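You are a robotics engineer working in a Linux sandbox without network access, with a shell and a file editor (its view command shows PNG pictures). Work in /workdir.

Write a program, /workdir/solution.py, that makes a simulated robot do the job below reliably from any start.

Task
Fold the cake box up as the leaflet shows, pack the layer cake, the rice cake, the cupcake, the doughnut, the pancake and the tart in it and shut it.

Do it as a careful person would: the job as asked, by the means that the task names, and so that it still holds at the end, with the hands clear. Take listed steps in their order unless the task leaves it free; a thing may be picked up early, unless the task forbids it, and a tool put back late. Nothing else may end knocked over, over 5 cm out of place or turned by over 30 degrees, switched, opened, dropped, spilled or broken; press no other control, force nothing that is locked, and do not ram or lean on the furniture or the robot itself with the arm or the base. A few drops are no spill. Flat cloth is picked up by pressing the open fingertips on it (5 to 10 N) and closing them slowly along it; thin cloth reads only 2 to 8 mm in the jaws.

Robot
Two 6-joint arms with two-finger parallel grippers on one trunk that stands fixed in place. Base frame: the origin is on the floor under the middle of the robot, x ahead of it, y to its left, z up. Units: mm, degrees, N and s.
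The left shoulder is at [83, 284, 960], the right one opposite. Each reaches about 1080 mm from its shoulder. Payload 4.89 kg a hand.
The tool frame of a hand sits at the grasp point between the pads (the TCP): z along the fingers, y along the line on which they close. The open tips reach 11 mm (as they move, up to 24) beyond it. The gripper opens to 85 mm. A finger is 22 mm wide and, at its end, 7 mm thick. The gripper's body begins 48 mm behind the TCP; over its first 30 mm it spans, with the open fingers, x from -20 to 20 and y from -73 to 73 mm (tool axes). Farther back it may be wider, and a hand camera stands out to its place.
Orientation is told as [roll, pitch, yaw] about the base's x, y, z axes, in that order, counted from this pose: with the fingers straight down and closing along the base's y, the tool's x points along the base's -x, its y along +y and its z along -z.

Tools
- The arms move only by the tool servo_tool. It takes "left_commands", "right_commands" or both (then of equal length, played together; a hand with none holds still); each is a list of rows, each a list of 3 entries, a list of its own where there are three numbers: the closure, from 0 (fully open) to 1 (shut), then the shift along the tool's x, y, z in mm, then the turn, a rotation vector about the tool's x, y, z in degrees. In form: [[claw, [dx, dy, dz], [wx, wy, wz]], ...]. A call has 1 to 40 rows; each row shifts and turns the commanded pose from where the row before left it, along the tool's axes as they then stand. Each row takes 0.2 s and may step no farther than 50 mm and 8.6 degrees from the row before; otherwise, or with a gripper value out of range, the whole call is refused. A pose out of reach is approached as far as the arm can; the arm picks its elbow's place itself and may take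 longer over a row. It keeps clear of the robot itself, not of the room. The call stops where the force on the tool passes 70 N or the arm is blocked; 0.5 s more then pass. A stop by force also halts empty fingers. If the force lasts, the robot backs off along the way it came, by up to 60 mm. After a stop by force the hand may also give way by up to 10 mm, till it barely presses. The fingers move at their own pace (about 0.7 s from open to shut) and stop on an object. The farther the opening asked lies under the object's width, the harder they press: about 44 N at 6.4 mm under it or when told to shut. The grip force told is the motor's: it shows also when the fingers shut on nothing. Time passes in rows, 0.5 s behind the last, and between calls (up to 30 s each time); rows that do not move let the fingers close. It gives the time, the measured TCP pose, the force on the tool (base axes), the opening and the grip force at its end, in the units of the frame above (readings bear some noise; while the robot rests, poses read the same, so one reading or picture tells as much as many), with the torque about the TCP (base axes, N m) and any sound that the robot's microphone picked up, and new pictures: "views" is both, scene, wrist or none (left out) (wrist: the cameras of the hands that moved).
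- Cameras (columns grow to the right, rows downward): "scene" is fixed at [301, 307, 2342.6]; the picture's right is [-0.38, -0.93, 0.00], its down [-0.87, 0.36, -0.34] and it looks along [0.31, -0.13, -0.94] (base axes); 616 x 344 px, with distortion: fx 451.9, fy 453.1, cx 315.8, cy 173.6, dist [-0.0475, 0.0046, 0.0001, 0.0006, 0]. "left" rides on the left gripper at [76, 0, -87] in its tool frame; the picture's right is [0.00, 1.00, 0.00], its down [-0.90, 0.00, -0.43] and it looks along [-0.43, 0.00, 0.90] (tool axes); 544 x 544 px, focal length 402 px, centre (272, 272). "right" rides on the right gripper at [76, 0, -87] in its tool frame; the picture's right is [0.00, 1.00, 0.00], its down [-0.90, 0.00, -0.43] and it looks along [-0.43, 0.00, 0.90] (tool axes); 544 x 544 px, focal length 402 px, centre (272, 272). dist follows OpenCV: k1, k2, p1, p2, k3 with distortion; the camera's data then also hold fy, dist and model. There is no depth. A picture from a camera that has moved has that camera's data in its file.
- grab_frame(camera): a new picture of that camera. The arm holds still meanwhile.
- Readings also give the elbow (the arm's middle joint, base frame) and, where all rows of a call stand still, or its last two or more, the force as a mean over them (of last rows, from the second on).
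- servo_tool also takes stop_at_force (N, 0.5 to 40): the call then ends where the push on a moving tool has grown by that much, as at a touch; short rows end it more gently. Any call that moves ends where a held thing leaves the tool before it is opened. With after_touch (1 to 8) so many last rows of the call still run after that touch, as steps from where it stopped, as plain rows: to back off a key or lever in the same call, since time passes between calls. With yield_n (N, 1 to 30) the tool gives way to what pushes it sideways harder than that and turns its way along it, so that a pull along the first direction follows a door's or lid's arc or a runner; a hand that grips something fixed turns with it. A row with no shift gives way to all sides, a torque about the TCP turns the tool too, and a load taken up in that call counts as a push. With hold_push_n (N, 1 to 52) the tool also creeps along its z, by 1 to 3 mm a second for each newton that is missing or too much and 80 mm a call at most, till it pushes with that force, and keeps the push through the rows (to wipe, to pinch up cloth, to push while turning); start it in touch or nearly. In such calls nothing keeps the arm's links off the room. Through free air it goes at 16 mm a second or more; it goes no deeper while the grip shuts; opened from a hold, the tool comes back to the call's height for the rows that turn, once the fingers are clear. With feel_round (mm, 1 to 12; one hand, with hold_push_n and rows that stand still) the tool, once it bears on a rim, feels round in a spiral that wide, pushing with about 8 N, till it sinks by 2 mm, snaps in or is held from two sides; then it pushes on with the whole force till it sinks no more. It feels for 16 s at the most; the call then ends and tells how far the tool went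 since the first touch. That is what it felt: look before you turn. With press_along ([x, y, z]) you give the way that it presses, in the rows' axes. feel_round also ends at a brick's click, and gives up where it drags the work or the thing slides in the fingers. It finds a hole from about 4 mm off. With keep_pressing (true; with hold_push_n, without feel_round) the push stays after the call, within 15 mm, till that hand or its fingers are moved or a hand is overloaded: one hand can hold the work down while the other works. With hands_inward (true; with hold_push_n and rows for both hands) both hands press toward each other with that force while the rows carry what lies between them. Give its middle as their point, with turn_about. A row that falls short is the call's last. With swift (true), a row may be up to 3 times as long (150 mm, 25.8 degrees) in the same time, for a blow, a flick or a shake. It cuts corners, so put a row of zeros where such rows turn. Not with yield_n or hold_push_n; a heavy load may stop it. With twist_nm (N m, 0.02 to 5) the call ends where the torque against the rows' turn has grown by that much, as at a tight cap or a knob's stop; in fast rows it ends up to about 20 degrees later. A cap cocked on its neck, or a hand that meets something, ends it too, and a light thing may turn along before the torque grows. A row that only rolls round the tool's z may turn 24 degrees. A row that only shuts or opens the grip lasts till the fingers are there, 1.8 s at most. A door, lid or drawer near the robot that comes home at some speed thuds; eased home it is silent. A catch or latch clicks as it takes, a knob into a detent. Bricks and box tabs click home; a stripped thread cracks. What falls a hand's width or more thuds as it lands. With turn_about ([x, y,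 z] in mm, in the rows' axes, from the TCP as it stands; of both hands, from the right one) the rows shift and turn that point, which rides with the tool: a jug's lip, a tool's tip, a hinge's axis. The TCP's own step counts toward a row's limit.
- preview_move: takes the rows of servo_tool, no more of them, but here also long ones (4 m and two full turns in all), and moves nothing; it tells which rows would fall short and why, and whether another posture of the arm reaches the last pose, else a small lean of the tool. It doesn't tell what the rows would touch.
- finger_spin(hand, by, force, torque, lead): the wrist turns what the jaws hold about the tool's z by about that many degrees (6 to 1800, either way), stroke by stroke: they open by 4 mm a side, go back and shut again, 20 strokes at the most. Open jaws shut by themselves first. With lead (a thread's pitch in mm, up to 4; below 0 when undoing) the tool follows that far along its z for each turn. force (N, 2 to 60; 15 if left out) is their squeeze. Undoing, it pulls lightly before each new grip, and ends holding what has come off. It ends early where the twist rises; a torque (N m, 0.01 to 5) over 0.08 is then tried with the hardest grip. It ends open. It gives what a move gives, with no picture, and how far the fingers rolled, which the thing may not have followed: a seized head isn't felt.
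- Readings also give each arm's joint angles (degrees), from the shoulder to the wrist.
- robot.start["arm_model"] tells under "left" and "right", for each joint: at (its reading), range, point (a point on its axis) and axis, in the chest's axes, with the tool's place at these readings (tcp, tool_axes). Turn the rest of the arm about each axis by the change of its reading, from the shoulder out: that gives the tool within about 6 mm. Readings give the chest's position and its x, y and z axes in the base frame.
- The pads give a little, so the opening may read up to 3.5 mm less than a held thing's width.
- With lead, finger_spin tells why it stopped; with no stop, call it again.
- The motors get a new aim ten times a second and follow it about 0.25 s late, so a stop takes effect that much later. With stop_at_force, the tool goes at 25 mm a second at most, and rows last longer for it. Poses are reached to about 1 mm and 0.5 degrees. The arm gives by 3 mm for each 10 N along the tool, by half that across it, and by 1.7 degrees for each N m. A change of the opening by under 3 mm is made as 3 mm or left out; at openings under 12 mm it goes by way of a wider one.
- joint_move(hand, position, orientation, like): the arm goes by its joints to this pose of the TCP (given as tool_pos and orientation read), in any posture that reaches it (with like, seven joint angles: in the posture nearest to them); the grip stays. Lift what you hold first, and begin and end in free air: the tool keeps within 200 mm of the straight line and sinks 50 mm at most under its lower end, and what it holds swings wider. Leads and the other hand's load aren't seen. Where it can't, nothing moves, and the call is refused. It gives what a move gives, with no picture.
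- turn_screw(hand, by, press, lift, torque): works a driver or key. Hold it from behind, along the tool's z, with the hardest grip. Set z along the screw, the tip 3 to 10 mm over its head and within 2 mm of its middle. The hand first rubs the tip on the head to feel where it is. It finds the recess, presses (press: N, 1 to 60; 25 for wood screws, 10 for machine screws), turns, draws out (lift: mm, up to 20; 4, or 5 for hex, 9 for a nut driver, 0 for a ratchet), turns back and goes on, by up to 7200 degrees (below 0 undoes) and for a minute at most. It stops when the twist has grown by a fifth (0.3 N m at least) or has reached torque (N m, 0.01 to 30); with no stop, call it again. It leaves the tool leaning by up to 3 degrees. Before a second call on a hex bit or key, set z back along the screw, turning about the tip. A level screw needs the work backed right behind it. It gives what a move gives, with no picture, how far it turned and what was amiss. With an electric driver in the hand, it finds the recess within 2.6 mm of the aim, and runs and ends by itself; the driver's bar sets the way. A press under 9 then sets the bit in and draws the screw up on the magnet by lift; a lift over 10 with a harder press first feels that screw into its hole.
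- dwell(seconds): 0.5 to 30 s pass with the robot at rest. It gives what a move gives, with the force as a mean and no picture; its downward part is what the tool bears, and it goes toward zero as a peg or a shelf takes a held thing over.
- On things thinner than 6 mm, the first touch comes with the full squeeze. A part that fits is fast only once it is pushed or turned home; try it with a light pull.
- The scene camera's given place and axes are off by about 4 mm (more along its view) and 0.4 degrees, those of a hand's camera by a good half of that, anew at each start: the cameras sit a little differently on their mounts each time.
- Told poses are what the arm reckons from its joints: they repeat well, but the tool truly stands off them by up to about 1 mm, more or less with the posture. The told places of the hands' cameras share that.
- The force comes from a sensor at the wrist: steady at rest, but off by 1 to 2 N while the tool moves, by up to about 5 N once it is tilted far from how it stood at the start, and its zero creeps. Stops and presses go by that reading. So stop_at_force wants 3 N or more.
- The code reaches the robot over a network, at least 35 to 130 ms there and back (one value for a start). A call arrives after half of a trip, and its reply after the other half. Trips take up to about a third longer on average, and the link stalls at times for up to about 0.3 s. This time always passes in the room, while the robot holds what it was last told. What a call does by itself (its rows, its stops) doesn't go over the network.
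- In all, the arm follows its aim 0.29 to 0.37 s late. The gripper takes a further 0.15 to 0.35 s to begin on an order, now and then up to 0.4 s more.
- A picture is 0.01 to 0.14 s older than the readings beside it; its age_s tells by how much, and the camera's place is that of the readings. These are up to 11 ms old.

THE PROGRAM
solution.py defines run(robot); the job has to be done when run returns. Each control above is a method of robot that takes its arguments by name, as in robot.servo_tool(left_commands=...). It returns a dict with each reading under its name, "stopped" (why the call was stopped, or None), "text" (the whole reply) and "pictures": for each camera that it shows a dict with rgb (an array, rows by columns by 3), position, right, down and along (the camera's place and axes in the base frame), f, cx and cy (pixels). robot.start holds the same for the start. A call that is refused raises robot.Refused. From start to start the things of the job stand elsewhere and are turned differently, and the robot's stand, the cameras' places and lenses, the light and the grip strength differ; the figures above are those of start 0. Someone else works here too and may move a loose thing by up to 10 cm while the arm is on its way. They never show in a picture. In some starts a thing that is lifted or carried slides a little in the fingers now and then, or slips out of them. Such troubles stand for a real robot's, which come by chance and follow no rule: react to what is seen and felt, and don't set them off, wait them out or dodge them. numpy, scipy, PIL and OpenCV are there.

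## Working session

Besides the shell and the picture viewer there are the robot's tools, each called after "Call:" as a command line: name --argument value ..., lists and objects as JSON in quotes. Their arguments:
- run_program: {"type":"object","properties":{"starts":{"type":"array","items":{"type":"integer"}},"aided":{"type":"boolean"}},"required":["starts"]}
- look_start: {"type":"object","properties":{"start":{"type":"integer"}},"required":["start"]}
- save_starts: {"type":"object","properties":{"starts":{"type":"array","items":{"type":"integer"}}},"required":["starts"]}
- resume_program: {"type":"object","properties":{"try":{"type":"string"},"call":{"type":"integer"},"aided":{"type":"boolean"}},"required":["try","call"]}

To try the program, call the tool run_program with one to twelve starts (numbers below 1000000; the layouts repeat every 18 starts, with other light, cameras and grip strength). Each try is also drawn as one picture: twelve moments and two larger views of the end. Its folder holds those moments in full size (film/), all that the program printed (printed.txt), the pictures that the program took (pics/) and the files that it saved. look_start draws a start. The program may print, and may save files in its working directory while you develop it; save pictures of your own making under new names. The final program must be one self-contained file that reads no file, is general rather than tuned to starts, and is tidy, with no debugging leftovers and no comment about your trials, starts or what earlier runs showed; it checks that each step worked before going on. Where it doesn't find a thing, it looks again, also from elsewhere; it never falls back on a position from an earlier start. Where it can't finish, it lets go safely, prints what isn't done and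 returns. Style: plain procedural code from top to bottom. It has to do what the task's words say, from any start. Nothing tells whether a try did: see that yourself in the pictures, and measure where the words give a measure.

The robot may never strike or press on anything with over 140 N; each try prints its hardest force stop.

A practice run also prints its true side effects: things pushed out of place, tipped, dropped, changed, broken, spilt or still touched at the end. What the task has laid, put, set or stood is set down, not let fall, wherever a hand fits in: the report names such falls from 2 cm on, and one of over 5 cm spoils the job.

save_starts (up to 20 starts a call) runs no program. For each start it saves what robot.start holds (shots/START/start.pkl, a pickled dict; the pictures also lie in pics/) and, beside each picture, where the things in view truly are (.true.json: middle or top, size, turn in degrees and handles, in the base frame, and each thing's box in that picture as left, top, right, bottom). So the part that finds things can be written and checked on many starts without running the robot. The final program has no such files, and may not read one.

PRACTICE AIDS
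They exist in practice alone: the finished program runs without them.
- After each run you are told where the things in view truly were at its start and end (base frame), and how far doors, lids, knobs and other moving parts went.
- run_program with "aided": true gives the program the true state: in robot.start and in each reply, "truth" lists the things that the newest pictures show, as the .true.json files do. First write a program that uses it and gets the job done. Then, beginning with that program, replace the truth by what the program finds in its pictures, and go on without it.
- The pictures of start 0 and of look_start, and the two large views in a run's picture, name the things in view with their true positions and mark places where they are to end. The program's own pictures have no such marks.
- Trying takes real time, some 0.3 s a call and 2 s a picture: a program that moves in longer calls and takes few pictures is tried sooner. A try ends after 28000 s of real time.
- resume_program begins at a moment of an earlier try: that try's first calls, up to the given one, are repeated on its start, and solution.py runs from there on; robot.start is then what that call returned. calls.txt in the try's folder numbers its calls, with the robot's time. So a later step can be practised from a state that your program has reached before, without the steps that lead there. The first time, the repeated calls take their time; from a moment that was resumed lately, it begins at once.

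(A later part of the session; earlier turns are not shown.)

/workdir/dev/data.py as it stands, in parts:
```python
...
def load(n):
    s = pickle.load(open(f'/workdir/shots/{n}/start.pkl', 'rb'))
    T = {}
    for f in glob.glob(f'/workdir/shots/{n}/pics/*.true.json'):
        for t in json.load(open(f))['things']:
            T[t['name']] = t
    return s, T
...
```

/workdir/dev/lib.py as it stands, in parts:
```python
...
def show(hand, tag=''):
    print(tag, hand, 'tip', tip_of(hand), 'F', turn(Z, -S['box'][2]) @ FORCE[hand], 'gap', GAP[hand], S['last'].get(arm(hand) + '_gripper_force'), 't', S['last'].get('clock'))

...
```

```bash
cd /workdir && cat dev/p4_pack.py dev/p5_run.py dev/debug.py dev/res.py dev/mk.sh dev/lg.sh
```

```text
# ---------------------------------------------------------------- packing

def find_cake(name, views):
    """Where the cake is.  If the views do not show it, they are replaced by views from other places."""
    for station in ((380, 660), (520, 720), (240, 720), (450, 560), (140, 620), None):
        spot = spot_cake(views, name, np.arange(state['edge'], 1120, 2), np.arange(-750, 750, 2.0))
        if spot is not None:
            return spot
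        if station:
            views[:] = survey(*station)
    raise Stuck('the %s was not found' % name)


def plan_rows(spots):
    """Each cake's hand and its x in that hand's row.  The widest goes in the middle.  A cake that can
    only be reached with a slanting hand goes to the far side, where the hand clears the near wall."""
    halfway, plan = np.median([spot[1] for spot in spots.values()]), {}
    for hand in 'FL':
        row = sorted(spots, key=lambda name: END[hand] * (spots[name][1] - halfway) < 0)[:3]
        middle = max(row, key=lambda name: CAKES[name][1])
        row.remove(middle)
        near, far = sorted(row, key=lambda name: not in_reach(hand, at(HOVER * Z, leaning(hand, 0, 0, 10), 0, spots[name] * [1, 1, 0])))
        plan[near], plan[far] = (hand, CAKES[near][0] / 2 - 75), (hand, 75 - CAKES[far][0] / 2)
        plan[middle] = (hand, (CAKES[near][0] - CAKES[far][0]) / 2)
    return plan


def plan_grasp(hand, name, spot, x):
    """The most upright grasp in reach: its frame on the table, its axes, the width in the jaws and the place in the box."""
    length, width = CAKES[name][:2]
    if length == width and in_tray(spot):
        ways = [(state['box'][2], width)]
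    elif length == width:
        ways = [(np.degrees(np.arctan2(spot[1] - END[hand] * 420, spot[0] - 60)), width)]
    else:
        ways = [(spot[2], width), (spot[2] + 90, length)][:2 if length < 48 else 1]
    for ahead in (0, 10, 20, 30, 40):
        for yaw, across in ways:
            frame, axes = np.array([spot[0], spot[1], (yaw + 90) % 180 - 90]), leaning(hand, 0, 0, ahead)
            place = np.array([x, across / 2 - 48 if hand == 'F' else (60 if abs(x) < 20 else 52) - across / 2, 0])
            if in_reach(hand, at(CARRY * Z, axes, 0, frame)) and in_reach(hand, at(place + CARRY * Z, axes, 0)):
                return frame, axes, across, place
    raise Stuck('the %s is out of reach' % name)


def in_tray(spot):
    return (np.abs(in_box([spot[0], spot[1], 0])[:2]) < [96, 81]).all()


def hover(hand, frame, axes, opening):
    """The waypoint for a look at what lies under the frame's origin."""
    return first_in_reach(hand, [at(HOVER * Z, turn(turn(Z, -frame[2]) @ Y, -ahead) @ axes, opening, frame) for ahead in (0, 5, 10, 15)])


def close_in(hand, name, spot, x):
    """Brings the open fingers right over the cake, and follows it if it has been moved.  Gives where it is, or None."""
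    seen_near = lambda spot: spot_cake([look(hand)], name, spot[0] + np.arange(-130, 131), spot[1] + np.arange(-130, 131),
                                       foot=3 if in_tray(spot) else 10)
    apart = lambda one, another: np.inf if another is None else np.linalg.norm(one[:2] - another[:2])
    for attempt in range(4):
        frame, axes, across, _ = plan_grasp(hand, name, spot, x)
        go(hand, hover(hand, frame, axes, across + 16))
        aimed, spot = spot, seen_near(spot)
        if spot is None:
            return None
        if apart(aimed, spot) < 25:
            frame, axes, across, _ = plan_grasp(hand, name, spot, x)
            go(hand, *[at(z * Z, axes, across + 16, frame) for z in (120, 62, 62)], step=25)
            if (attempt and apart(aimed, spot) < 4) or apart(spot, seen_near(spot)) < 7:
                return spot
            go(hand, here(hand, 50 * Z))


def pick(hand, name, spot, x):
    """Lifts the cake in a grip too light to dent it.  Gives the fingertips' places for it in the box and where it was, or None."""
    frame, axes, across, place = plan_grasp(hand, name, spot, x)
    above = lambda z, opening=across + 16: at(z * Z, axes, opening, frame)
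    touch(hand, above(-3), push=3)
    low = tip_of(hand)[2]
    foot = 3 if in_tray(spot) else low + lowest(axes)[2]
    height = max(foot + CAKES[name][3], low + 2)
    if foot < 15 and height < foot + CAKES[name][2] - 8:
        go(hand, *[above(height, across + 2)] * 5)
        go(hand, *[above(height, across - SQUASH)] * 7)
        go(hand, above(CARRY, asked[hand]), step=12)
        if holding(hand):
            return (place + (3 + height - foot) * Z, axes, state['box']), (height * Z, axes, frame)


def way_to_row(hand, x):
    """A low way into the box: straight over the front wall, or round the lid's far side and over the side wall."""
    corners = [(x, -130)] if hand == 'F' else [(128, 330), (128, 230), (128, 70)]
    return [first_in_reach(hand, [at(np.array([*corner, CARRY + 2 * ahead]), leaning(hand, 0, 0, ahead), asked[hand]) for ahead in (0, 10, 20, 30)])
            for corner in corners if END[hand] * (tip_of(hand)[1] - corner[1]) > 0]


def set_down(hand, way, tip, axes, frame):
    """Carries the cake along the way and lowers it onto a place.  False if it slipped out or met something."""
    over = lambda z: at(np.array([*tip[:2], z]), axes, asked[hand], frame)
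    if move({hand: way + [over(CARRY)]}) and holding(hand) and not touch(hand, over(tip[2] + 14), step=5, push=4):
        touch(hand, over(tip[2] - 0.5), step=1.5, push=3)
        return True
    return False


def carry(hand, name, spot, x):
    """Takes the cake to its place, or back if that is blocked.  True if it was set down in the box."""
    places, stands = pick(hand, name, spot, x), False
    if places:
        state['carrying'], way = hand, way_to_row(hand, x)
        stands = set_down(hand, way, *places[0])
        if not stands and holding(hand):
            back = [here(hand, (CARRY - tip_of(hand)[2]) * Z)] + way[::-1]
            if not set_down(hand, back, *places[1]) and holding(hand):
                raise Stuck('there is no room to set the %s down' % name)
        state['carrying'] = None
        go(hand, *[here(hand, opening=asked[hand] + 8)] * 6)
    go(hand, here(hand, 45 * Z), step=12)
    return stands


def pack_cake(name, spot, hand, x):
    """A cake that slipped from the fingers is taken up again, wherever it came to lie."""
    for attempt in range(5):
        move({other(hand): [viewpoint(other(hand), -330 * END[hand], 390)]})
        seen = close_in(hand, name, spot, x)
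        stands = seen is not None and carry(hand, name, seen, x)
        place = plan_grasp(hand, name, spot if seen is None else seen, x)[3]
        move({hand: [here(hand, (HOVER - tip_of(hand)[2]) * Z, 60)] * 2})
        views = [look(hand), *locate('tray').values()]
        goal = placed(place, state['box'])
        spot = spot_cake(views, name, goal[0] + np.arange(-50, 51), goal[1] + np.arange(-50, 51), foot=3)
        spot = find_cake(name, views) if spot is None else spot
        if (stands and np.abs(spot[:2] - goal[:2]).max() < 9) or (attempt > 1 and in_tray(spot)):
            return state['packed'].append(in_box([spot[0], spot[1], state['table']]))
    raise Stuck('the %s would not go into the box' % name)


def pack_cakes():
    views = []
    spots = {name: find_cake(name, views) for name in CAKES}
    plan = plan_rows(spots)
    locate('tray')
    for name, spot in spots.items():
        pack_cake(name, spot, *plan[name])


# ---------------------------------------------------------------- shutting

def on_lid(angle, distance, flap=0, down=0):
    """A point on the outer face of the lid, tipped forward on the upright back wall, or that far down its flap."""
    way = lambda a: np.array([0, cos(a), sin(a)])
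    return (np.array([0, 81.5, 1.5]) + 48.2 * way(91) + distance * way(91 + angle)
            + down * way(91 + angle + flap) + 1.5 * way(1 + angle + flap))


def over_back_edge(angle, distance=48, z=32, spare=0):
    """The waypoint that has one finger on the lid and the other behind the back wall."""
    top, rear = on_lid(angle, distance), np.array([0, 83.0, z])
    lean = np.degrees(np.arctan2(top[2] - rear[2], rear[1] - top[1]))
    return at((top + rear) / 2 + spare * np.array([0, 0.75, 0.75]), leaning('L', lean), np.linalg.norm(rear - top) + spare)


def tip_lid_over():
    """One hand braces the front wall while the other brings the lid over, till its flap hangs before that wall."""
    brace = lambda y, z: at(np.array([0, y, z]), leaning('F', 45), 0)
    back = lambda angle, distance: finger('L', behind_lid(angle, distance), 45, -7)
    go('F', brace(-140, 110), brace(-120, 20), brace(-90, 20))
    go('L', back(45, 350), back(15, 290), back(18, 176))
    go('L', *[back(a, np.interp(a, [50, 85], [176, 110])) for a in range(25, 91, 5)])
    go('L', *[finger('L', on_lid(a, 55), np.interp(a, [10, 70], [45, 20]), -7) for a in range(5, 61, 5)], step=5)
    go('L', over_back_edge(58, 50, 34, 4), over_back_edge(58, 50, 34), step=2)
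    go('L', over_back_edge(62, 48, 34), over_back_edge(68), step=3)
    go('F', brace(-140, 20))


def tuck_flap():
    """Bends the flap in behind the front wall while the lid comes down, and presses the lid home."""
    def push(angle, flap, down, higher):
        point = on_lid(angle, 153, flap, down)
        return at(np.array([0, point[1] - 11, max(point[2] + higher, 58)]), leaning('F', 0, 90), 0)

    go('F', at(np.array([0, -150, 75]), leaning('F', 0, 90), 0))
    go('F', *[push(68, flap, 38, np.interp(flap, [75, 100], [-8, 2])) for flap in (48, 75, 90, 100, 106, 106)], step=3)
    for angle in (72, 76, 80):
        move({'L': [over_back_edge(angle + 2, 48, 30)], 'F': [push(angle, 100, 28, 0)]}, step=3)
    go('F', here('F', -15 * Y), step=5)
    press = lambda y, z: at(np.array([0, y, z]), leaning('F', 15, 90), 0)
    go('F', press(-100, 100), press(-58, 90))
    go('F', *[press(-58, 49)] * 4, step=3)
    let_go('L')
    go('F', *[press(-58, 49)] * 10, press(-58, 60), step=3)
    let_go('F')


def lid_is_shut():
    """Measures the lid's height from the shift of its print between two pictures."""
    move({'L': [viewpoint('L', 330, 390)]})
    views = []
    for y in (-100, 40):
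        move({'F': [viewpoint('F', y, 340)] * 2})
        views.append(look('F'))

    def match(z):
        points = placed(grid(np.arange(-70, 70.0), np.arange(-65, 0.0), z), state['box'])
        return np.corrcoef([colours_at(view, points)[0][..., 1].ravel() for view in views])[0, 1]

    height = max(range(10, 130), key=match)
    state['lid'] = (height, match(height))
    return 42 <= height <= 54 and match(height) > 0.7


def shut_lid():
    for attempt in range(3):
        locate('tray')
        tip_lid_over()
        tuck_flap()
        wait(5)
        if lid_is_shut():
            return
    raise Stuck('the lid would not stay shut')


# ---------------------------------------------------------------- the job

def withdraw():
    """Sets down what is carried, opens the fingers and backs both hands off."""
    state['pinned'] = None
    for hand in 'FL':
        if state['carrying'] == hand:
            touch(hand, here(hand, (state['table'] + 25 - aim[hand][0][2]) * Z), step=4)
            state['carrying'] = None
        opening = min(gap[hand] + 12 * (gap[hand] > 3), OPEN)
        move({hand: [here(hand, opening=opening)] * 5 + [here(hand, -100 * aim[hand][1][:, 2], opening)]}, step=15)


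def bring_blank_to_edge():
    find_blank()
    calibrate()
    feel_table_edge()
    slide_blank(map_boards())


def run(robot):
    state['robot'] = robot
    take_stock(robot.start)
    steps = [('bringing the flat box to hand', bring_blank_to_edge), ('folding the sides and ears', fold_sides_and_ears),
             ('locking the front wall', lock_front), ('creasing the wings and flap', crease_wings_and_flap),
             ('raising the lid', raise_lid), ('pushing the box onto the table', push_onto_table),
             ('packing the cakes', pack_cakes), ('shutting the box', shut_lid)]
    for number, (_, step) in enumerate(steps):
        try:
            step()
        except (Stuck, robot.Refused) as trouble:
            print('Stopped: %s. Not done: %s.' % (trouble, ', '.join(name for name, _ in steps[number:])))
            return withdraw()
    print('The box is folded, packed and shut.')


# ======== development aids ========
import pickle, traceback
np.set_printoptions(precision=1, suppress=True, linewidth=200)
TR = {}
LOG = open('log.txt', 'w')
FULL = open('trace.txt', 'w')
_note = note
def note(reply):
    for t in reply.get('truth') or []:
        TR[t['name'].replace('cake box ', '')] = t
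    state['last'] = reply
    for l in reply['text'].split('\n'):
        if not l.startswith(('stopped in row', 'left_', 'right_', 'clock', 'chest', 'left joints', 'right joints', 'taken', 'stops so far')) or (l.startswith('stopped') and 'as was asked' not in l and 'left the tool' not in l):
            print('   !', l[:200], file=FULL)
    _note(reply)
    if state['box'] is not None and 'clock' in reply and asked:
        who = [f.name for f in traceback.extract_stack()[-7:-1] if f.name not in ('g', 'move', 'go', 'run', 'resumed')][-2:]
        print(state['calls'], reply['clock'], '/'.join(w[:10] for w in who), true_box(), *['%s%s%s g%.1f/%.1f' % (h, tip_of(h), force_on(h), gap[h], squeeze[h]) for h in 'FL'], angles(), file=LOG, flush=True)
    return reply

def true_box():
    b = TR.get('cake box')
    return np.array([b['centre'][0], b['centre'][1] * state['side'], (state['side'] * b['yaw'] + 90) % 180 - 90], float) if b else np.zeros(3)

def angles():
    sh = lambda n: ''.join(w[0] for w in n.split()[2:])
    return ' '.join('%s=%.0f' % (sh(t['name']), t['now']) for t in sorted(state['last'].get('truth') or [], key=lambda t: t['name']) if 'now' in t and abs(t['now']) > 1.5)

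QUIET = set()
def traced(name, text=None, grab=None):
    f = globals()[name]
    def g(*a, **k):
        r = f(*a, **k)
        if grab and TR:
            note(state['robot'].grab_frame(camera=grab))
        print('%s #%d' % (name[:9], state['calls']), text(r, *a, **k) if text else '', file=FULL, flush=True)
        return r
    globals()[name] = g

def staged(name):
    f = globals()[name]
    def g(*a, **k):
        r = f(*a, **k)
        print('STATE after', name, 'call', state['calls'], 't', state['last'].get('clock'), repr(dict(side=state['side'], edge=round(float(state['edge'] or 0), 1), box=np.round(state['box'], 1).tolist(), mount={k: np.round(v, 2).tolist() for k, v in mount.items()}, table={k: np.round(v).tolist() for k, v in table_colour.items()})), file=open('states.txt', 'a'))
        return r
    globals()[name] = g

VIEWS = []
_look = look
def look(hand):
    v = _look(hand)
    VIEWS.append(dict({k: x for k, x in v.items() if k not in ('rgb', 'clear')}, rgb=state['last']['pictures'][arm(hand)]['rgb'], gap=gap[hand], side=state['side'], truth=dict(TR), box=state['box'], mount=dict(mount), table=dict(table_colour), by=[f.name for f in traceback.extract_stack()[-7:-1] if f.name != 'g']))
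    return v

_fit = fit_box
def fit_box(*a, **k):
    r = _fit(*a, **k)
    state['share'] = r[1]
    state['fit'] = r[0]
    return r

class Counted:
    def __init__(self, robot): self.robot = robot; state['calls'] = 0
    def __getattr__(self, name):
        f = getattr(self.robot, name)
        if not callable(f) or name == 'Refused': return f
        def g(**k):
            state['calls'] += 1
            return f(**k)
        return g

traced('calibrate', lambda r: '%s %.2f L%s R%s' % (state['box'] - true_box(), state['share'], mount['left'], mount['right']))
traced('feel_table_edge', lambda r: '%.1f' % state['edge'])
traced('locate', lambda r, stage: '%s %s err%s %.2f %s' % (stage, state['box'], state['box'] - true_box(), state['share'], angles() if stage != 'tray' or not state.get('tray') else '', ) + str(state.update(tray=stage == 'tray') or ''))
traced('hold', lambda r, h, *a: '%s shift%s %.2f' % (h, state['fit'] - state['box'], state['share']))
traced('pry_up', lambda r, h, hinge, *a: 'miss%s low%.1f' % (r[0] - hinge, r[1]))
traced('bore', lambda r, *a: '%.1f %s' % (r, angles()))
traced('press_tabs_home', lambda r: angles())
traced('pinch_front', lambda r: '%.1f %s %s' % (gap['F'], force_on('F'), angles()))
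def cake_err(r, name):
    t = TR.get(name)
    if r is None or not t: return str(r)
    return '%s err%s yaw%.0f' % (r, r[:2] - np.array(t['centre'][:2]) * [1, state['side']], (r[2] - state['side'] * t['yaw'] + 90) % 180 - 90)
_spot = spot_cake
def spot_cake(views, name, xs, ys, **k):
    r = _spot(views, name, xs, ys, **k)
    if len(xs) <= 261 and xs[1] - xs[0] < 1.5: print('  seen', name[:5], cake_err(r, name), '%.2f' % state['score'], file=FULL)
    state['spot'] = r
    return r
traced('pick', lambda r, hand, name, *a: '%s %s %s gap%.1f sq%.1f' % (name, hand, r and (r[0][0], r[1][0][2].round(1)), gap[hand], squeeze[hand]))
traced('pack_cake', lambda r, name, *a: '%s true%s' % (name, name in TR and (in_box(np.array(TR[name]['centre']) * [1, state['side'], 1]) - [*state['packed'][-1][:2], 0], TR[name]['tilt'], TR[name]['yaw'])))
traced('holding', lambda r, hand: '%s sq%.1f' % (r, squeeze[hand]))
traced('set_down', lambda r, hand, *a: '%s %s' % (r, tip_of(hand)))
traced('lift_lid_by_wing', lambda r: angles())
traced('lid_is_shut', lambda r: '%s %s %s' % (r, state['lid'], angles()))
traced('tip_lid_over', lambda r: angles())
traced('tuck_flap', lambda r: angles())
traced('withdraw', lambda r: angles())
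for name in ('slide_blank', 'fold_sides_and_ears', 'lock_front', 'crease_wings_and_flap', 'raise_lid', 'push_onto_table', 'pack_cakes'):
    if name in globals(): staged(name)

def restore(robot, d, calls=0):
    state['calls'] = calls
    state.update(robot=robot, side=d['side'], edge=d['edge'], box=np.array(d['box']))
    mount.update({k: np.array(v) for k, v in d['mount'].items()})
    table_colour.update({k: np.array(v, np.float32) for k, v in d['table'].items()})
    take_stock(robot.dwell(seconds=0.5))

_run = run
def run(robot):
    try:
        (resumed if 'resumed' in globals() else _run)(Counted(robot))
    except Stuck as e:
        print('STUCK', e, [f.name for f in traceback.extract_tb(e.__traceback__) if f.name != 'g'][2:], angles(), tip_of('F'), tip_of('L'))
    finally:
        pickle.dump(VIEWS, open('views.pkl', 'wb'))

def resumed(robot):
    restore(robot, {'side': 1, 'edge': 600.2, 'box': [705.8, -57.1, 0.4], 'mount': {'left': [2.98, -0.33, 2.49, -0.31, 0.04, -0.23], 'right': [0.6, -1.09, 1.22, -0.03, 0.02, -0.18]}, 'table': {'left': [134.0, 91.0, 59.0], 'right': [126.0, 85.0, 52.0]}}, 200)
    pack_cakes()
    shut_lid()
#!/bin/bash
# mk.sh [extra files...] : builds solution.py from the parts
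cd /workdir; cat dev/p[0-9]_*.py "$@" > solution.py; (cd /tmp; python3 -c "exec(open(\"/workdir/solution.py\").read())") && wc -l solution.py
#!/bin/bash
# lg.sh run from to
cut -c1-220 /workdir/runs/$1*/log.txt | sed 's/  */ /g; s/\[ /[/g; s/\. / /g; s/\.\]/]/g' | awk -v a=$2 -v b=$3 '$1>=a && $1<=b'
```

```bash
cd /workdir && dev/lg.sh 051_start12 221 245; grep -n "pick\|seen\|holding\|!" runs/051_start12/trace.txt | sed -n 1,60p | cut -c1-200
```

```text
221 528.9 pack_cake/carry [708 -47 1] F[-53.1 -31.2 60 ][0 0.1 -0.4] g39.5/0.0 L[-15.9 330.1 291.1][0 0.1 0.6] g84.5/0.1 bw=37 fw=89 iw=85 lfe=90 rbe=96 rfe=90 rs=90 wt=94
222 530.3 pack_cakes/pack_cake [708 -47 1] F[-53.3 -31.4 163.6][-0.2 0.3 -0.5] g59.5/0.0 L[-16 330 291.2][-0 -0.2 0.2] g84.5/0.1 fw=89 iw=85 lfe=90 lf=49 rbe=96 rfe=90 rs=90 wt=94
224 532.3 locate/look_over_ [708 -47 1] F[-15.7 -50.1 292 ][-0.6 -0.1 -0.8] g84.8/0.0 L[-16 209.7 291.5][-0.5 0.3 0.6] g84.5/0.0 fw=89 iw=85 llw=98 lf=49 rfe=90 rlw=100 wt=94
227 534.8 pack_cakes/pack_cake [708 -47 1] F[-15.9 -330 292.4][0 0.4 0 ] g84.8/0.1 L[-16.4 210.4 291.5][0 0 0.6] g84.5/0.1 bw=37 lbe=95 llw=98 lf=49 rbe=96 rlw=100
228 537.5 pack_cake/close_in [708 -47 1] F[-15.9 -329.8 292.2][-0.5 0.7 -0.4] g84.8/0.1 L[49.8 543.3 158.9][-0.5 -0.3 0.6] g49.7/0.1 fw=89 iw=85 lf=49 rfe=90 wt=94
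230 539.7 pack_cake/close_in [708 -47 1] F[-15.7 -329.5 292.1][-0.2 0.3 -0.4] g84.8/0.1 L[52.3 543.9 62.2][-0.1 0.3 0.4] g49.7/0.1 fw=89 iw=85 llw=98 rfe=90 wt=94
232 544.5 pick/touch [708 -47 1] F[-15.7 -329.5 292.1][-0.1 0.4 -0.2] g84.8/0.0 L[52 544.2 10.4][0.9 -0.2 -0.1] g49.7/0.2 fw=89 iw=85 llw=98 rfe=90 wt=94
233 546.2 carry/pick [708 -47 1] F[-15.7 -329.6 292.1][-0.5 0.3 -0.1] g84.8/0.0 L[51.4 543.2 21.7][0.2 -0 -0.1] g35.6/0.1 fw=89 iw=85 llw=98 rfe=90 wt=94
234 548.1 carry/pick [708 -47 1] F[-15.7 -329.5 292.1][-0.1 0 -0.2] g84.8/0.0 L[51.8 543.1 21.8][0.4 0.3 0.4] g31.7/0.0 fw=89 iw=85 llw=98 rfe=90 wt=94
235 549.1 carry/pick [708 -47 1] F[-15.7 -329.5 292.1][-0.2 0.1 -0.2] g84.8/0.1 L[51.8 543 22.1][0.3 0.3 0.3] g31.7/0.3 fw=89 iw=85 llw=98 rfe=90 wt=94
236 550.8 carry/pick [708 -47 1] F[-15.7 -329.5 292 ][-0.2 0.3 -0.2] g84.8/0.1 L[51.5 543.1 78.6][-0.6 0 -0.1] g31.7/0.1 fw=89 iw=85 llw=98 rfe=90 wt=94
237 551.9 holding/wait [708 -47 1] F[-15.7 -329.6 292.1][-0.1 0.3 -0.3] g84.8/0.0 L[51.6 543.2 78.6][-0.8 0.1 -0.3] g31.7/0.0 fw=89 iw=85 llw=98 rfe=90 wt=94
238 553.0 holding/wait [708 -47 1] F[-15.7 -329.6 292.1][-0.2 0.6 -0.2] g84.8/0.1 L[51.6 543.2 78.6][-0.5 0 -0.2] g31.7/0.0 fw=89 iw=85 llw=98 rfe=90 wt=94
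239 554.1 holding/wait [708 -47 1] F[-15.7 -329.6 292.1][-0.3 0.5 -0.2] g84.8/0.0 L[51.6 543.2 78.6][-0.6 0.1 -0.3] g31.7/0.1 fw=89 iw=85 llw=98 rfe=90 wt=94
240 555.5 pack_cake/carry [708 -47 1] F[-15.6 -329.5 292 ][-0.1 0.3 -0.1] g84.8/0.0 L[51.2 543.2 123.1][-0.4 0.7 -0.6] g31.7/0.0 fw=89 iw=85 llw=98 rfe=90 wt=94
241 556.6 pack_cakes/pack_cake [708 -47 1] F[-15.7 -329.6 292.1][-0.4 -0.2 -0.3] g84.8/0.1 L[51.7 543 164.5][0.4 -0.1 0 ] g59.5/0.1 fw=89 iw=85 llw=98 rfe=90 wt=94
243 559.7 locate/look_over_ [708 -47 1] F[-17.1 -50.2 291.9][-0.4 0.1 -0.3] g84.8/0.0 L[-16 209.6 292.1][0.1 0.3 0.2] g84.5/0.1 fw=89 iw=85 lfe=90 llw=98 rfe=90 rlw=100 wt=94
21:   ! heard: click, click
41:  seen layer [ 779.7 -329.    81. ] err[0.7 1. ] yaw1 0.96
42:  seen layer [ 778.7 -329.    81. ] err[-0.3  1. ] yaw1 0.94
43:holding #216 True sq1.7
44:pick #216 layer cake F (array([-53., -31.,  15.]), np.float64(22.5)) gap30.7 sq1.7
45:holding #217 True sq1.3
48:  seen layer [654.1 -79.2   3. ] err[ 0.1 -0.2] yaw1 0.95
50:  seen rice  [743.7 498.  108. ] err[-0.3  0. ] yaw1 0.86
51:  seen rice  [743.7 498.  108. ] err[-0.3  0. ] yaw1 0.83
52:holding #239 False sq0.1
53:pick #239 rice cake L None gap31.7 sq0.1
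55:  seen rice  None 0.55
56:  seen rice  [742.7 497.  108. ] err[-1.3 -1. ] yaw0 0.75
57:  seen rice  [744.7 498.  108. ] err[0.7 0. ] yaw0 0.71
58:holding #258 False sq0.0
59:pick #258 rice cake L None gap31.7 sq0.0
61:  seen rice  None 0.55
62:  seen rice  [740.7 496.  108. ] err[-1.3 -1. ] yaw0 0.79
63:  seen rice  [742.7 497.  108. ] err[0.7 0. ] yaw0 0.68
64:holding #277 False sq0.0
65:pick #277 rice cake L None gap31.7 sq0.0
67:  seen rice  None 0.55
68:  seen rice  [739.7 496.  105. ] err[-0.3 -1. ] yaw-3 0.79
69:  seen rice  [738.7 495.  108. ] err[-1.3 -2. ] yaw0 0.65
70:holding #295 False sq0.0
71:pick #295 rice cake L None gap31.7 sq0.0
73:  seen rice  None 0.55
74:  seen rice  [738.7 496.  105. ] err[-1.3  0. ] yaw-2 0.82
75:  seen rice  [738.7 496.  105. ] err[-1.3  0. ] yaw-2 0.76
76:holding #314 False sq0.0
77:pick #314 rice cake L None gap31.7 sq0.0
79:  seen rice  None 0.55
```

```bash
cd /workdir && dev/lg.sh 051_start10 292 312; ls runs/051_start10 runs/051_start12; sed -n 225,236p runs/051_start12/calls.txt | cut -c1-300
```

```text
293 676.6 locate/look_over_ [756 -17 0] F[-16.2 -50.1 292.4][0 0.7 0.1] g85.1/0.0 L[-14.2 210.5 291.4][-0.5 1.2 -0.1] g84.8/0.1 fw=89 iw=84 lfe=90 llw=100 lf=49 rlw=98 wt=95
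296 679.3 pack_cakes/pack_cake [756 -17 0] F[-16.1 -329.7 292.1][-1 0.3 1.1] g85.1/0.1 L[-14.2 211.1 291.9][-0.5 0.5 0 ] g84.8/0.0 bw=39 lbe=96 llw=100 lf=49 rbe=94 rlw=98
297 682.1 pack_cake/close_in [756 -17 0] F[-15.6 -329.3 292.1][-1.1 0 1 ] g85.1/0.0 L[50.3 567.3 160.5][-0.4 0.5 -0.3] g45.6/0.0 fw=89 iw=84 lfe=90 lf=49 rfe=90 wt=95
299 684.4 pack_cake/close_in [756 -17 0] F[-15.9 -329.6 292.2][-0.5 0.1 0.7] g85.1/0.1 L[51.8 566.2 62.5][-0.6 0.7 -0.3] g45.6/0.0 fw=89 iw=84 lfe=90 lf=49 rfe=90 wt=95
301 689.3 pick/touch [756 -17 0] F[-15.8 -329.6 292.1][-0.7 0.4 0.8] g85.1/0.1 L[51.5 565.8 10.3][-0.3 0.1 1.1] g45.6/0.0 fw=89 iw=84 lfe=90 lf=49 rfe=90 wt=95
302 691.0 carry/pick [756 -17 0] F[-15.8 -329.6 292.1][-0.7 0.2 0.9] g85.1/0.1 L[51.9 566.6 16.3][-0.6 0.7 -0.6] g31.6/0.0 fw=89 iw=84 lfe=90 lf=49 rfe=90 wt=95
303 693.0 carry/pick [756 -17 0] F[-15.8 -329.6 292.1][-0.6 0.5 0.9] g85.1/0.1 L[51.9 566.6 16.4][-0.5 0.7 -0.4] g27.7/0.1 fw=89 iw=84 lfe=90 lf=49 rfe=90 wt=95
304 694.4 carry/pick [756 -17 0] F[-15.8 -329.6 292.1][-0.7 0.4 0.7] g85.1/0.0 L[51.9 565.4 16.2][-0.5 0.3 -0.1] g27.7/0.1 fw=89 iw=84 lfe=90 lf=49 rfe=90 wt=95
305 696.4 carry/pick [756 -17 0] F[-15.8 -329.5 292.1][-0.7 0.4 0.7] g85.1/0.0 L[51.4 565.1 78.2][-0.3 0.6 -0.2] g27.7/0.0 fw=89 iw=84 lfe=90 lf=49 rfe=90 wt=95
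306 697.5 holding/wait [756 -17 0] F[-15.8 -329.6 292.1][-0.6 0.5 0.7] g85.1/0.1 L[51.5 565.1 78 ][-0.3 0.7 -0.2] g27.7/0.0 fw=89 iw=84 lfe=90 lf=49 rfe=90 wt=95
307 698.6 holding/wait [756 -17 0] F[-15.8 -329.6 292.1][-0.7 0.5 0.9] g85.1/0.0 L[51.5 565.1 78 ][-0.2 0.7 -0.2] g27.7/0.1 fw=89 iw=84 lfe=90 lf=49 rfe=90 wt=95
308 699.7 holding/wait [756 -17 0] F[-15.8 -329.6 292.1][-0.8 0.4 0.6] g85.1/0.0 L[51.5 565.1 78 ][-0.3 0.7 -0.3] g27.7/0.0 fw=89 iw=84 lfe=90 lf=49 rfe=90 wt=95
309 701.2 pack_cake/carry [756 -17 0] F[-15.8 -329.6 292.1][-0.7 0.4 0.9] g85.1/0.1 L[51.9 565.4 123.1][-0.2 0.3 -1.1] g27.7/0.1 fw=89 iw=84 lfe=90 lf=49 rfe=90 wt=95
310 702.4 pack_cakes/pack_cake [756 -17 0] F[-15.7 -329.5 292 ][-0.6 0.5 0.6] g85.1/0.1 L[51.8 565.6 164.8][-0.3 0.9 -0.6] g59.6/0.1 fw=89 iw=84 lfe=90 lf=49 rfe=90 wt=95
312 705.6 locate/look_over_ [756 -17 0] F[-16.2 -49.6 292.8][-1.3 0.2 1 ] g85.1/0.1 L[-15.3 209.3 291.6][-0.4 0.8 0 ] g84.8/0.0 fw=89 iw=84 lfe=90 llw=100 lf=49 rlw=98 wt=95
runs/051_start10:
calls.txt
film
film.png
log.txt
pics
printed.txt
solution.py
states.txt
trace.txt
views.pkl

runs/051_start12:
calls.txt
film
film.png
log.txt
pics
printed.txt
solution.py
states.txt
trace.txt
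views.pkl
225 532.4 s grab_frame
226 532.5 s grab_frame
227 534.8 s servo_tool
228 537.5 s servo_tool
229 537.6 s grab_frame
230 539.7 s servo_tool
231 539.8 s grab_frame
232 544.5 s servo_tool
233 546.2 s servo_tool
234 548.1 s servo_tool
235 549.1 s servo_tool
236 550.8 s servo_tool
```

```bash
cd /workdir && ls runs/051_start12/pics | sed -n 40,70p | tr '\n' ' '; cat runs/051_start12/printed.txt | tail -20; cat dev/exp_grip.py
```

```text
047_left.png 091_left.json 091_left.png 092_right.json 092_right.png 097_right.json 097_right.png 114_left.json 114_left.png 115_right.json 115_right.png 120_left.json 120_left.png 159_left.json 159_left.png 160_right.json 160_right.png 164_right.json 164_right.png 199_left.json 199_left.png 200_right.json 200_right.png 205_right.json 205_right.png 234_left.json 234_left.png 235_right.json 235_right.png 241_left.json 241_left.png Stopped: the rice cake would not go into the box. Not done: packing the cakes, shutting the box.

def resumed(robot):
    state['robot'] = robot
    take_stock(robot.start)
    state['box'] = np.zeros(3)
    for y in (380, 520):
        survey(y, 660)
    out = open('grip.txt', 'w')
    k = 0
    for name in CAKES:
        for squash, pre in ((2.7, 2), (2.7, 0.5), (3.6, 0.2)):
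            t = TR[name]; c = np.array(t['centre'], float); hand = 'L' if c[1] > 0 else 'F'
            across = CAKES[name][1]
            frame = np.array([c[0], c[1] + 1.5, (t['yaw'] + 92) % 180 - 90]); axes = leaning(hand, 0, 0, 0)
            above = lambda z, opening=across + 16, y=0: at(np.array([0, y, z]), axes, opening, frame)
            if not in_reach(hand, above(85)): break
            move({hand: [above(170)] * 2}); look(hand)
            h = 10 + CAKES[name][3]
            move({hand: [above(60), above(h)]}, step=15)
            n0 = state['calls']
            move({hand: [above(h, across + pre)] * 5}); r0 = (gap[hand], squeeze[hand])
            move({hand: [above(h, across - squash)] * 5}); stops = state['calls'] - n0 - 2
            series = ['%.1f/%.1f' % (gap[hand], squeeze[hand])]
            move({hand: [above(h + 22, asked[hand])]}, step=12); series.append('%.1f' % squeeze[hand])
            for i in range(8):
                wait(0.5); series.append('%.1f' % squeeze[hand])
            look(hand); z0 = TR[name]['centre'][2]
            n0 = state['calls']
            for i in range(3):
                move({hand: [above(h + 22, asked[hand], y) for y in (0,)] + [at(np.array([x, 0, h + 22]), axes, asked[hand], frame) for x in (-30, -60, -30, 0, -30, -60, -30, 0)]}, step=30); series.append('m%.1f' % squeeze[hand])
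            stops2 = state['calls'] - n0 - 3
            look(hand); z1 = TR[name]['centre'][2]
            move({hand: [above(h + z0 - z1, asked[hand])]}, step=4)
            move({hand: [here(hand, opening=across + 10)] * 5})
            move({hand: [above(60, across + 10), above(170)]}, step=20)
            print(name[:5], squash, pre, 'pre%.1f/%.1f' % r0, 'stops', stops, stops2, *series, 'z', z0 - c[2], z1 - c[2], file=out, flush=True)
        look(hand)
```

```bash
cd /workdir && cat > dev/t_show.py <<'EOF'
import pickle, sys, numpy as np, cv2
run=sys.argv[1]; idx=[int(a) for a in sys.argv[2:]]
V=pickle.load(open('/workdir/runs/%s/views.pkl'%run,'rb'))
if not idx:
    for i,v in enumerate(V): print(i,v['arm'],v['by'][-3:],np.round(v['position']),round(v['gap']))
else:
    ims=[V[i]['rgb'] for i in idx]
    while len(ims)%3: ims.append(ims[0]*0)
    im=np.vstack([np.hstack(ims[k:k+3]) for k in range(0,len(ims),3)])
    cv2.imwrite('/tmp/show.png',im[...,::-1])
EOF
python3 dev/t_show.py 051_start12 | sed -n 38,62p
```

```text
37 left ['pack_cake', 'close_in', '<lambda>'] [ 765. -407. 1008.] 50
38 left ['pack_cake', 'close_in', '<lambda>'] [ 767. -403.  910.] 50
39 left ['run', 'pack_cakes', 'pack_cake'] [ 579.  -81. 1010.] 60
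40 left ['pack_cake', 'locate', 'look_over_box'] [ 617.  -99. 1130.] 85
41 right ['pack_cake', 'locate', 'look_over_box'] [ 610.  160. 1130.] 84
42 right ['pack_cake', 'close_in', '<lambda>'] [ 716.  570. 1006.] 50
43 right ['pack_cake', 'close_in', '<lambda>'] [720. 569. 911.] 50
44 right ['run', 'pack_cakes', 'pack_cake'] [ 720.  569. 1011.] 60
45 left ['pack_cake', 'locate', 'look_over_box'] [ 615.  -99. 1130.] 85
46 right ['pack_cake', 'locate', 'look_over_box'] [ 610.  160. 1131.] 84
47 right ['pack_cake', 'close_in', '<lambda>'] [ 717.  567. 1008.] 50
48 right ['pack_cake', 'close_in', '<lambda>'] [718. 569. 910.] 50
49 right ['run', 'pack_cakes', 'pack_cake'] [ 720.  568. 1012.] 60
50 left ['pack_cake', 'locate', 'look_over_box'] [ 616.  -99. 1130.] 85
51 right ['pack_cake', 'locate', 'look_over_box'] [ 609.  160. 1131.] 84
52 right ['pack_cake', 'close_in', '<lambda>'] [ 715.  567. 1008.] 50
53 right ['pack_cake', 'close_in', '<lambda>'] [718. 568. 910.] 50
54 right ['run', 'pack_cakes', 'pack_cake'] [ 717.  568. 1010.] 60
55 left ['pack_cake', 'locate', 'look_over_box'] [ 616.  -98. 1131.] 85
56 right ['pack_cake', 'locate', 'look_over_box'] [ 608.  160. 1130.] 84
57 right ['pack_cake', 'close_in', '<lambda>'] [ 715.  565. 1009.] 50
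58 right ['pack_cake', 'close_in', '<lambda>'] [719. 569. 912.] 50
59 right ['run', 'pack_cakes', 'pack_cake'] [ 720.  570. 1010.] 60
60 left ['pack_cake', 'locate', 'look_over_box'] [ 616.  -98. 1130.] 85
61 right ['pack_cake', 'locate', 'look_over_box'] [ 608.  161. 1132.] 85
```

```bash
cd /workdir && python3 dev/t_show.py 051_start12 42 43 44 47 48 53
```

```text
(no output)
```

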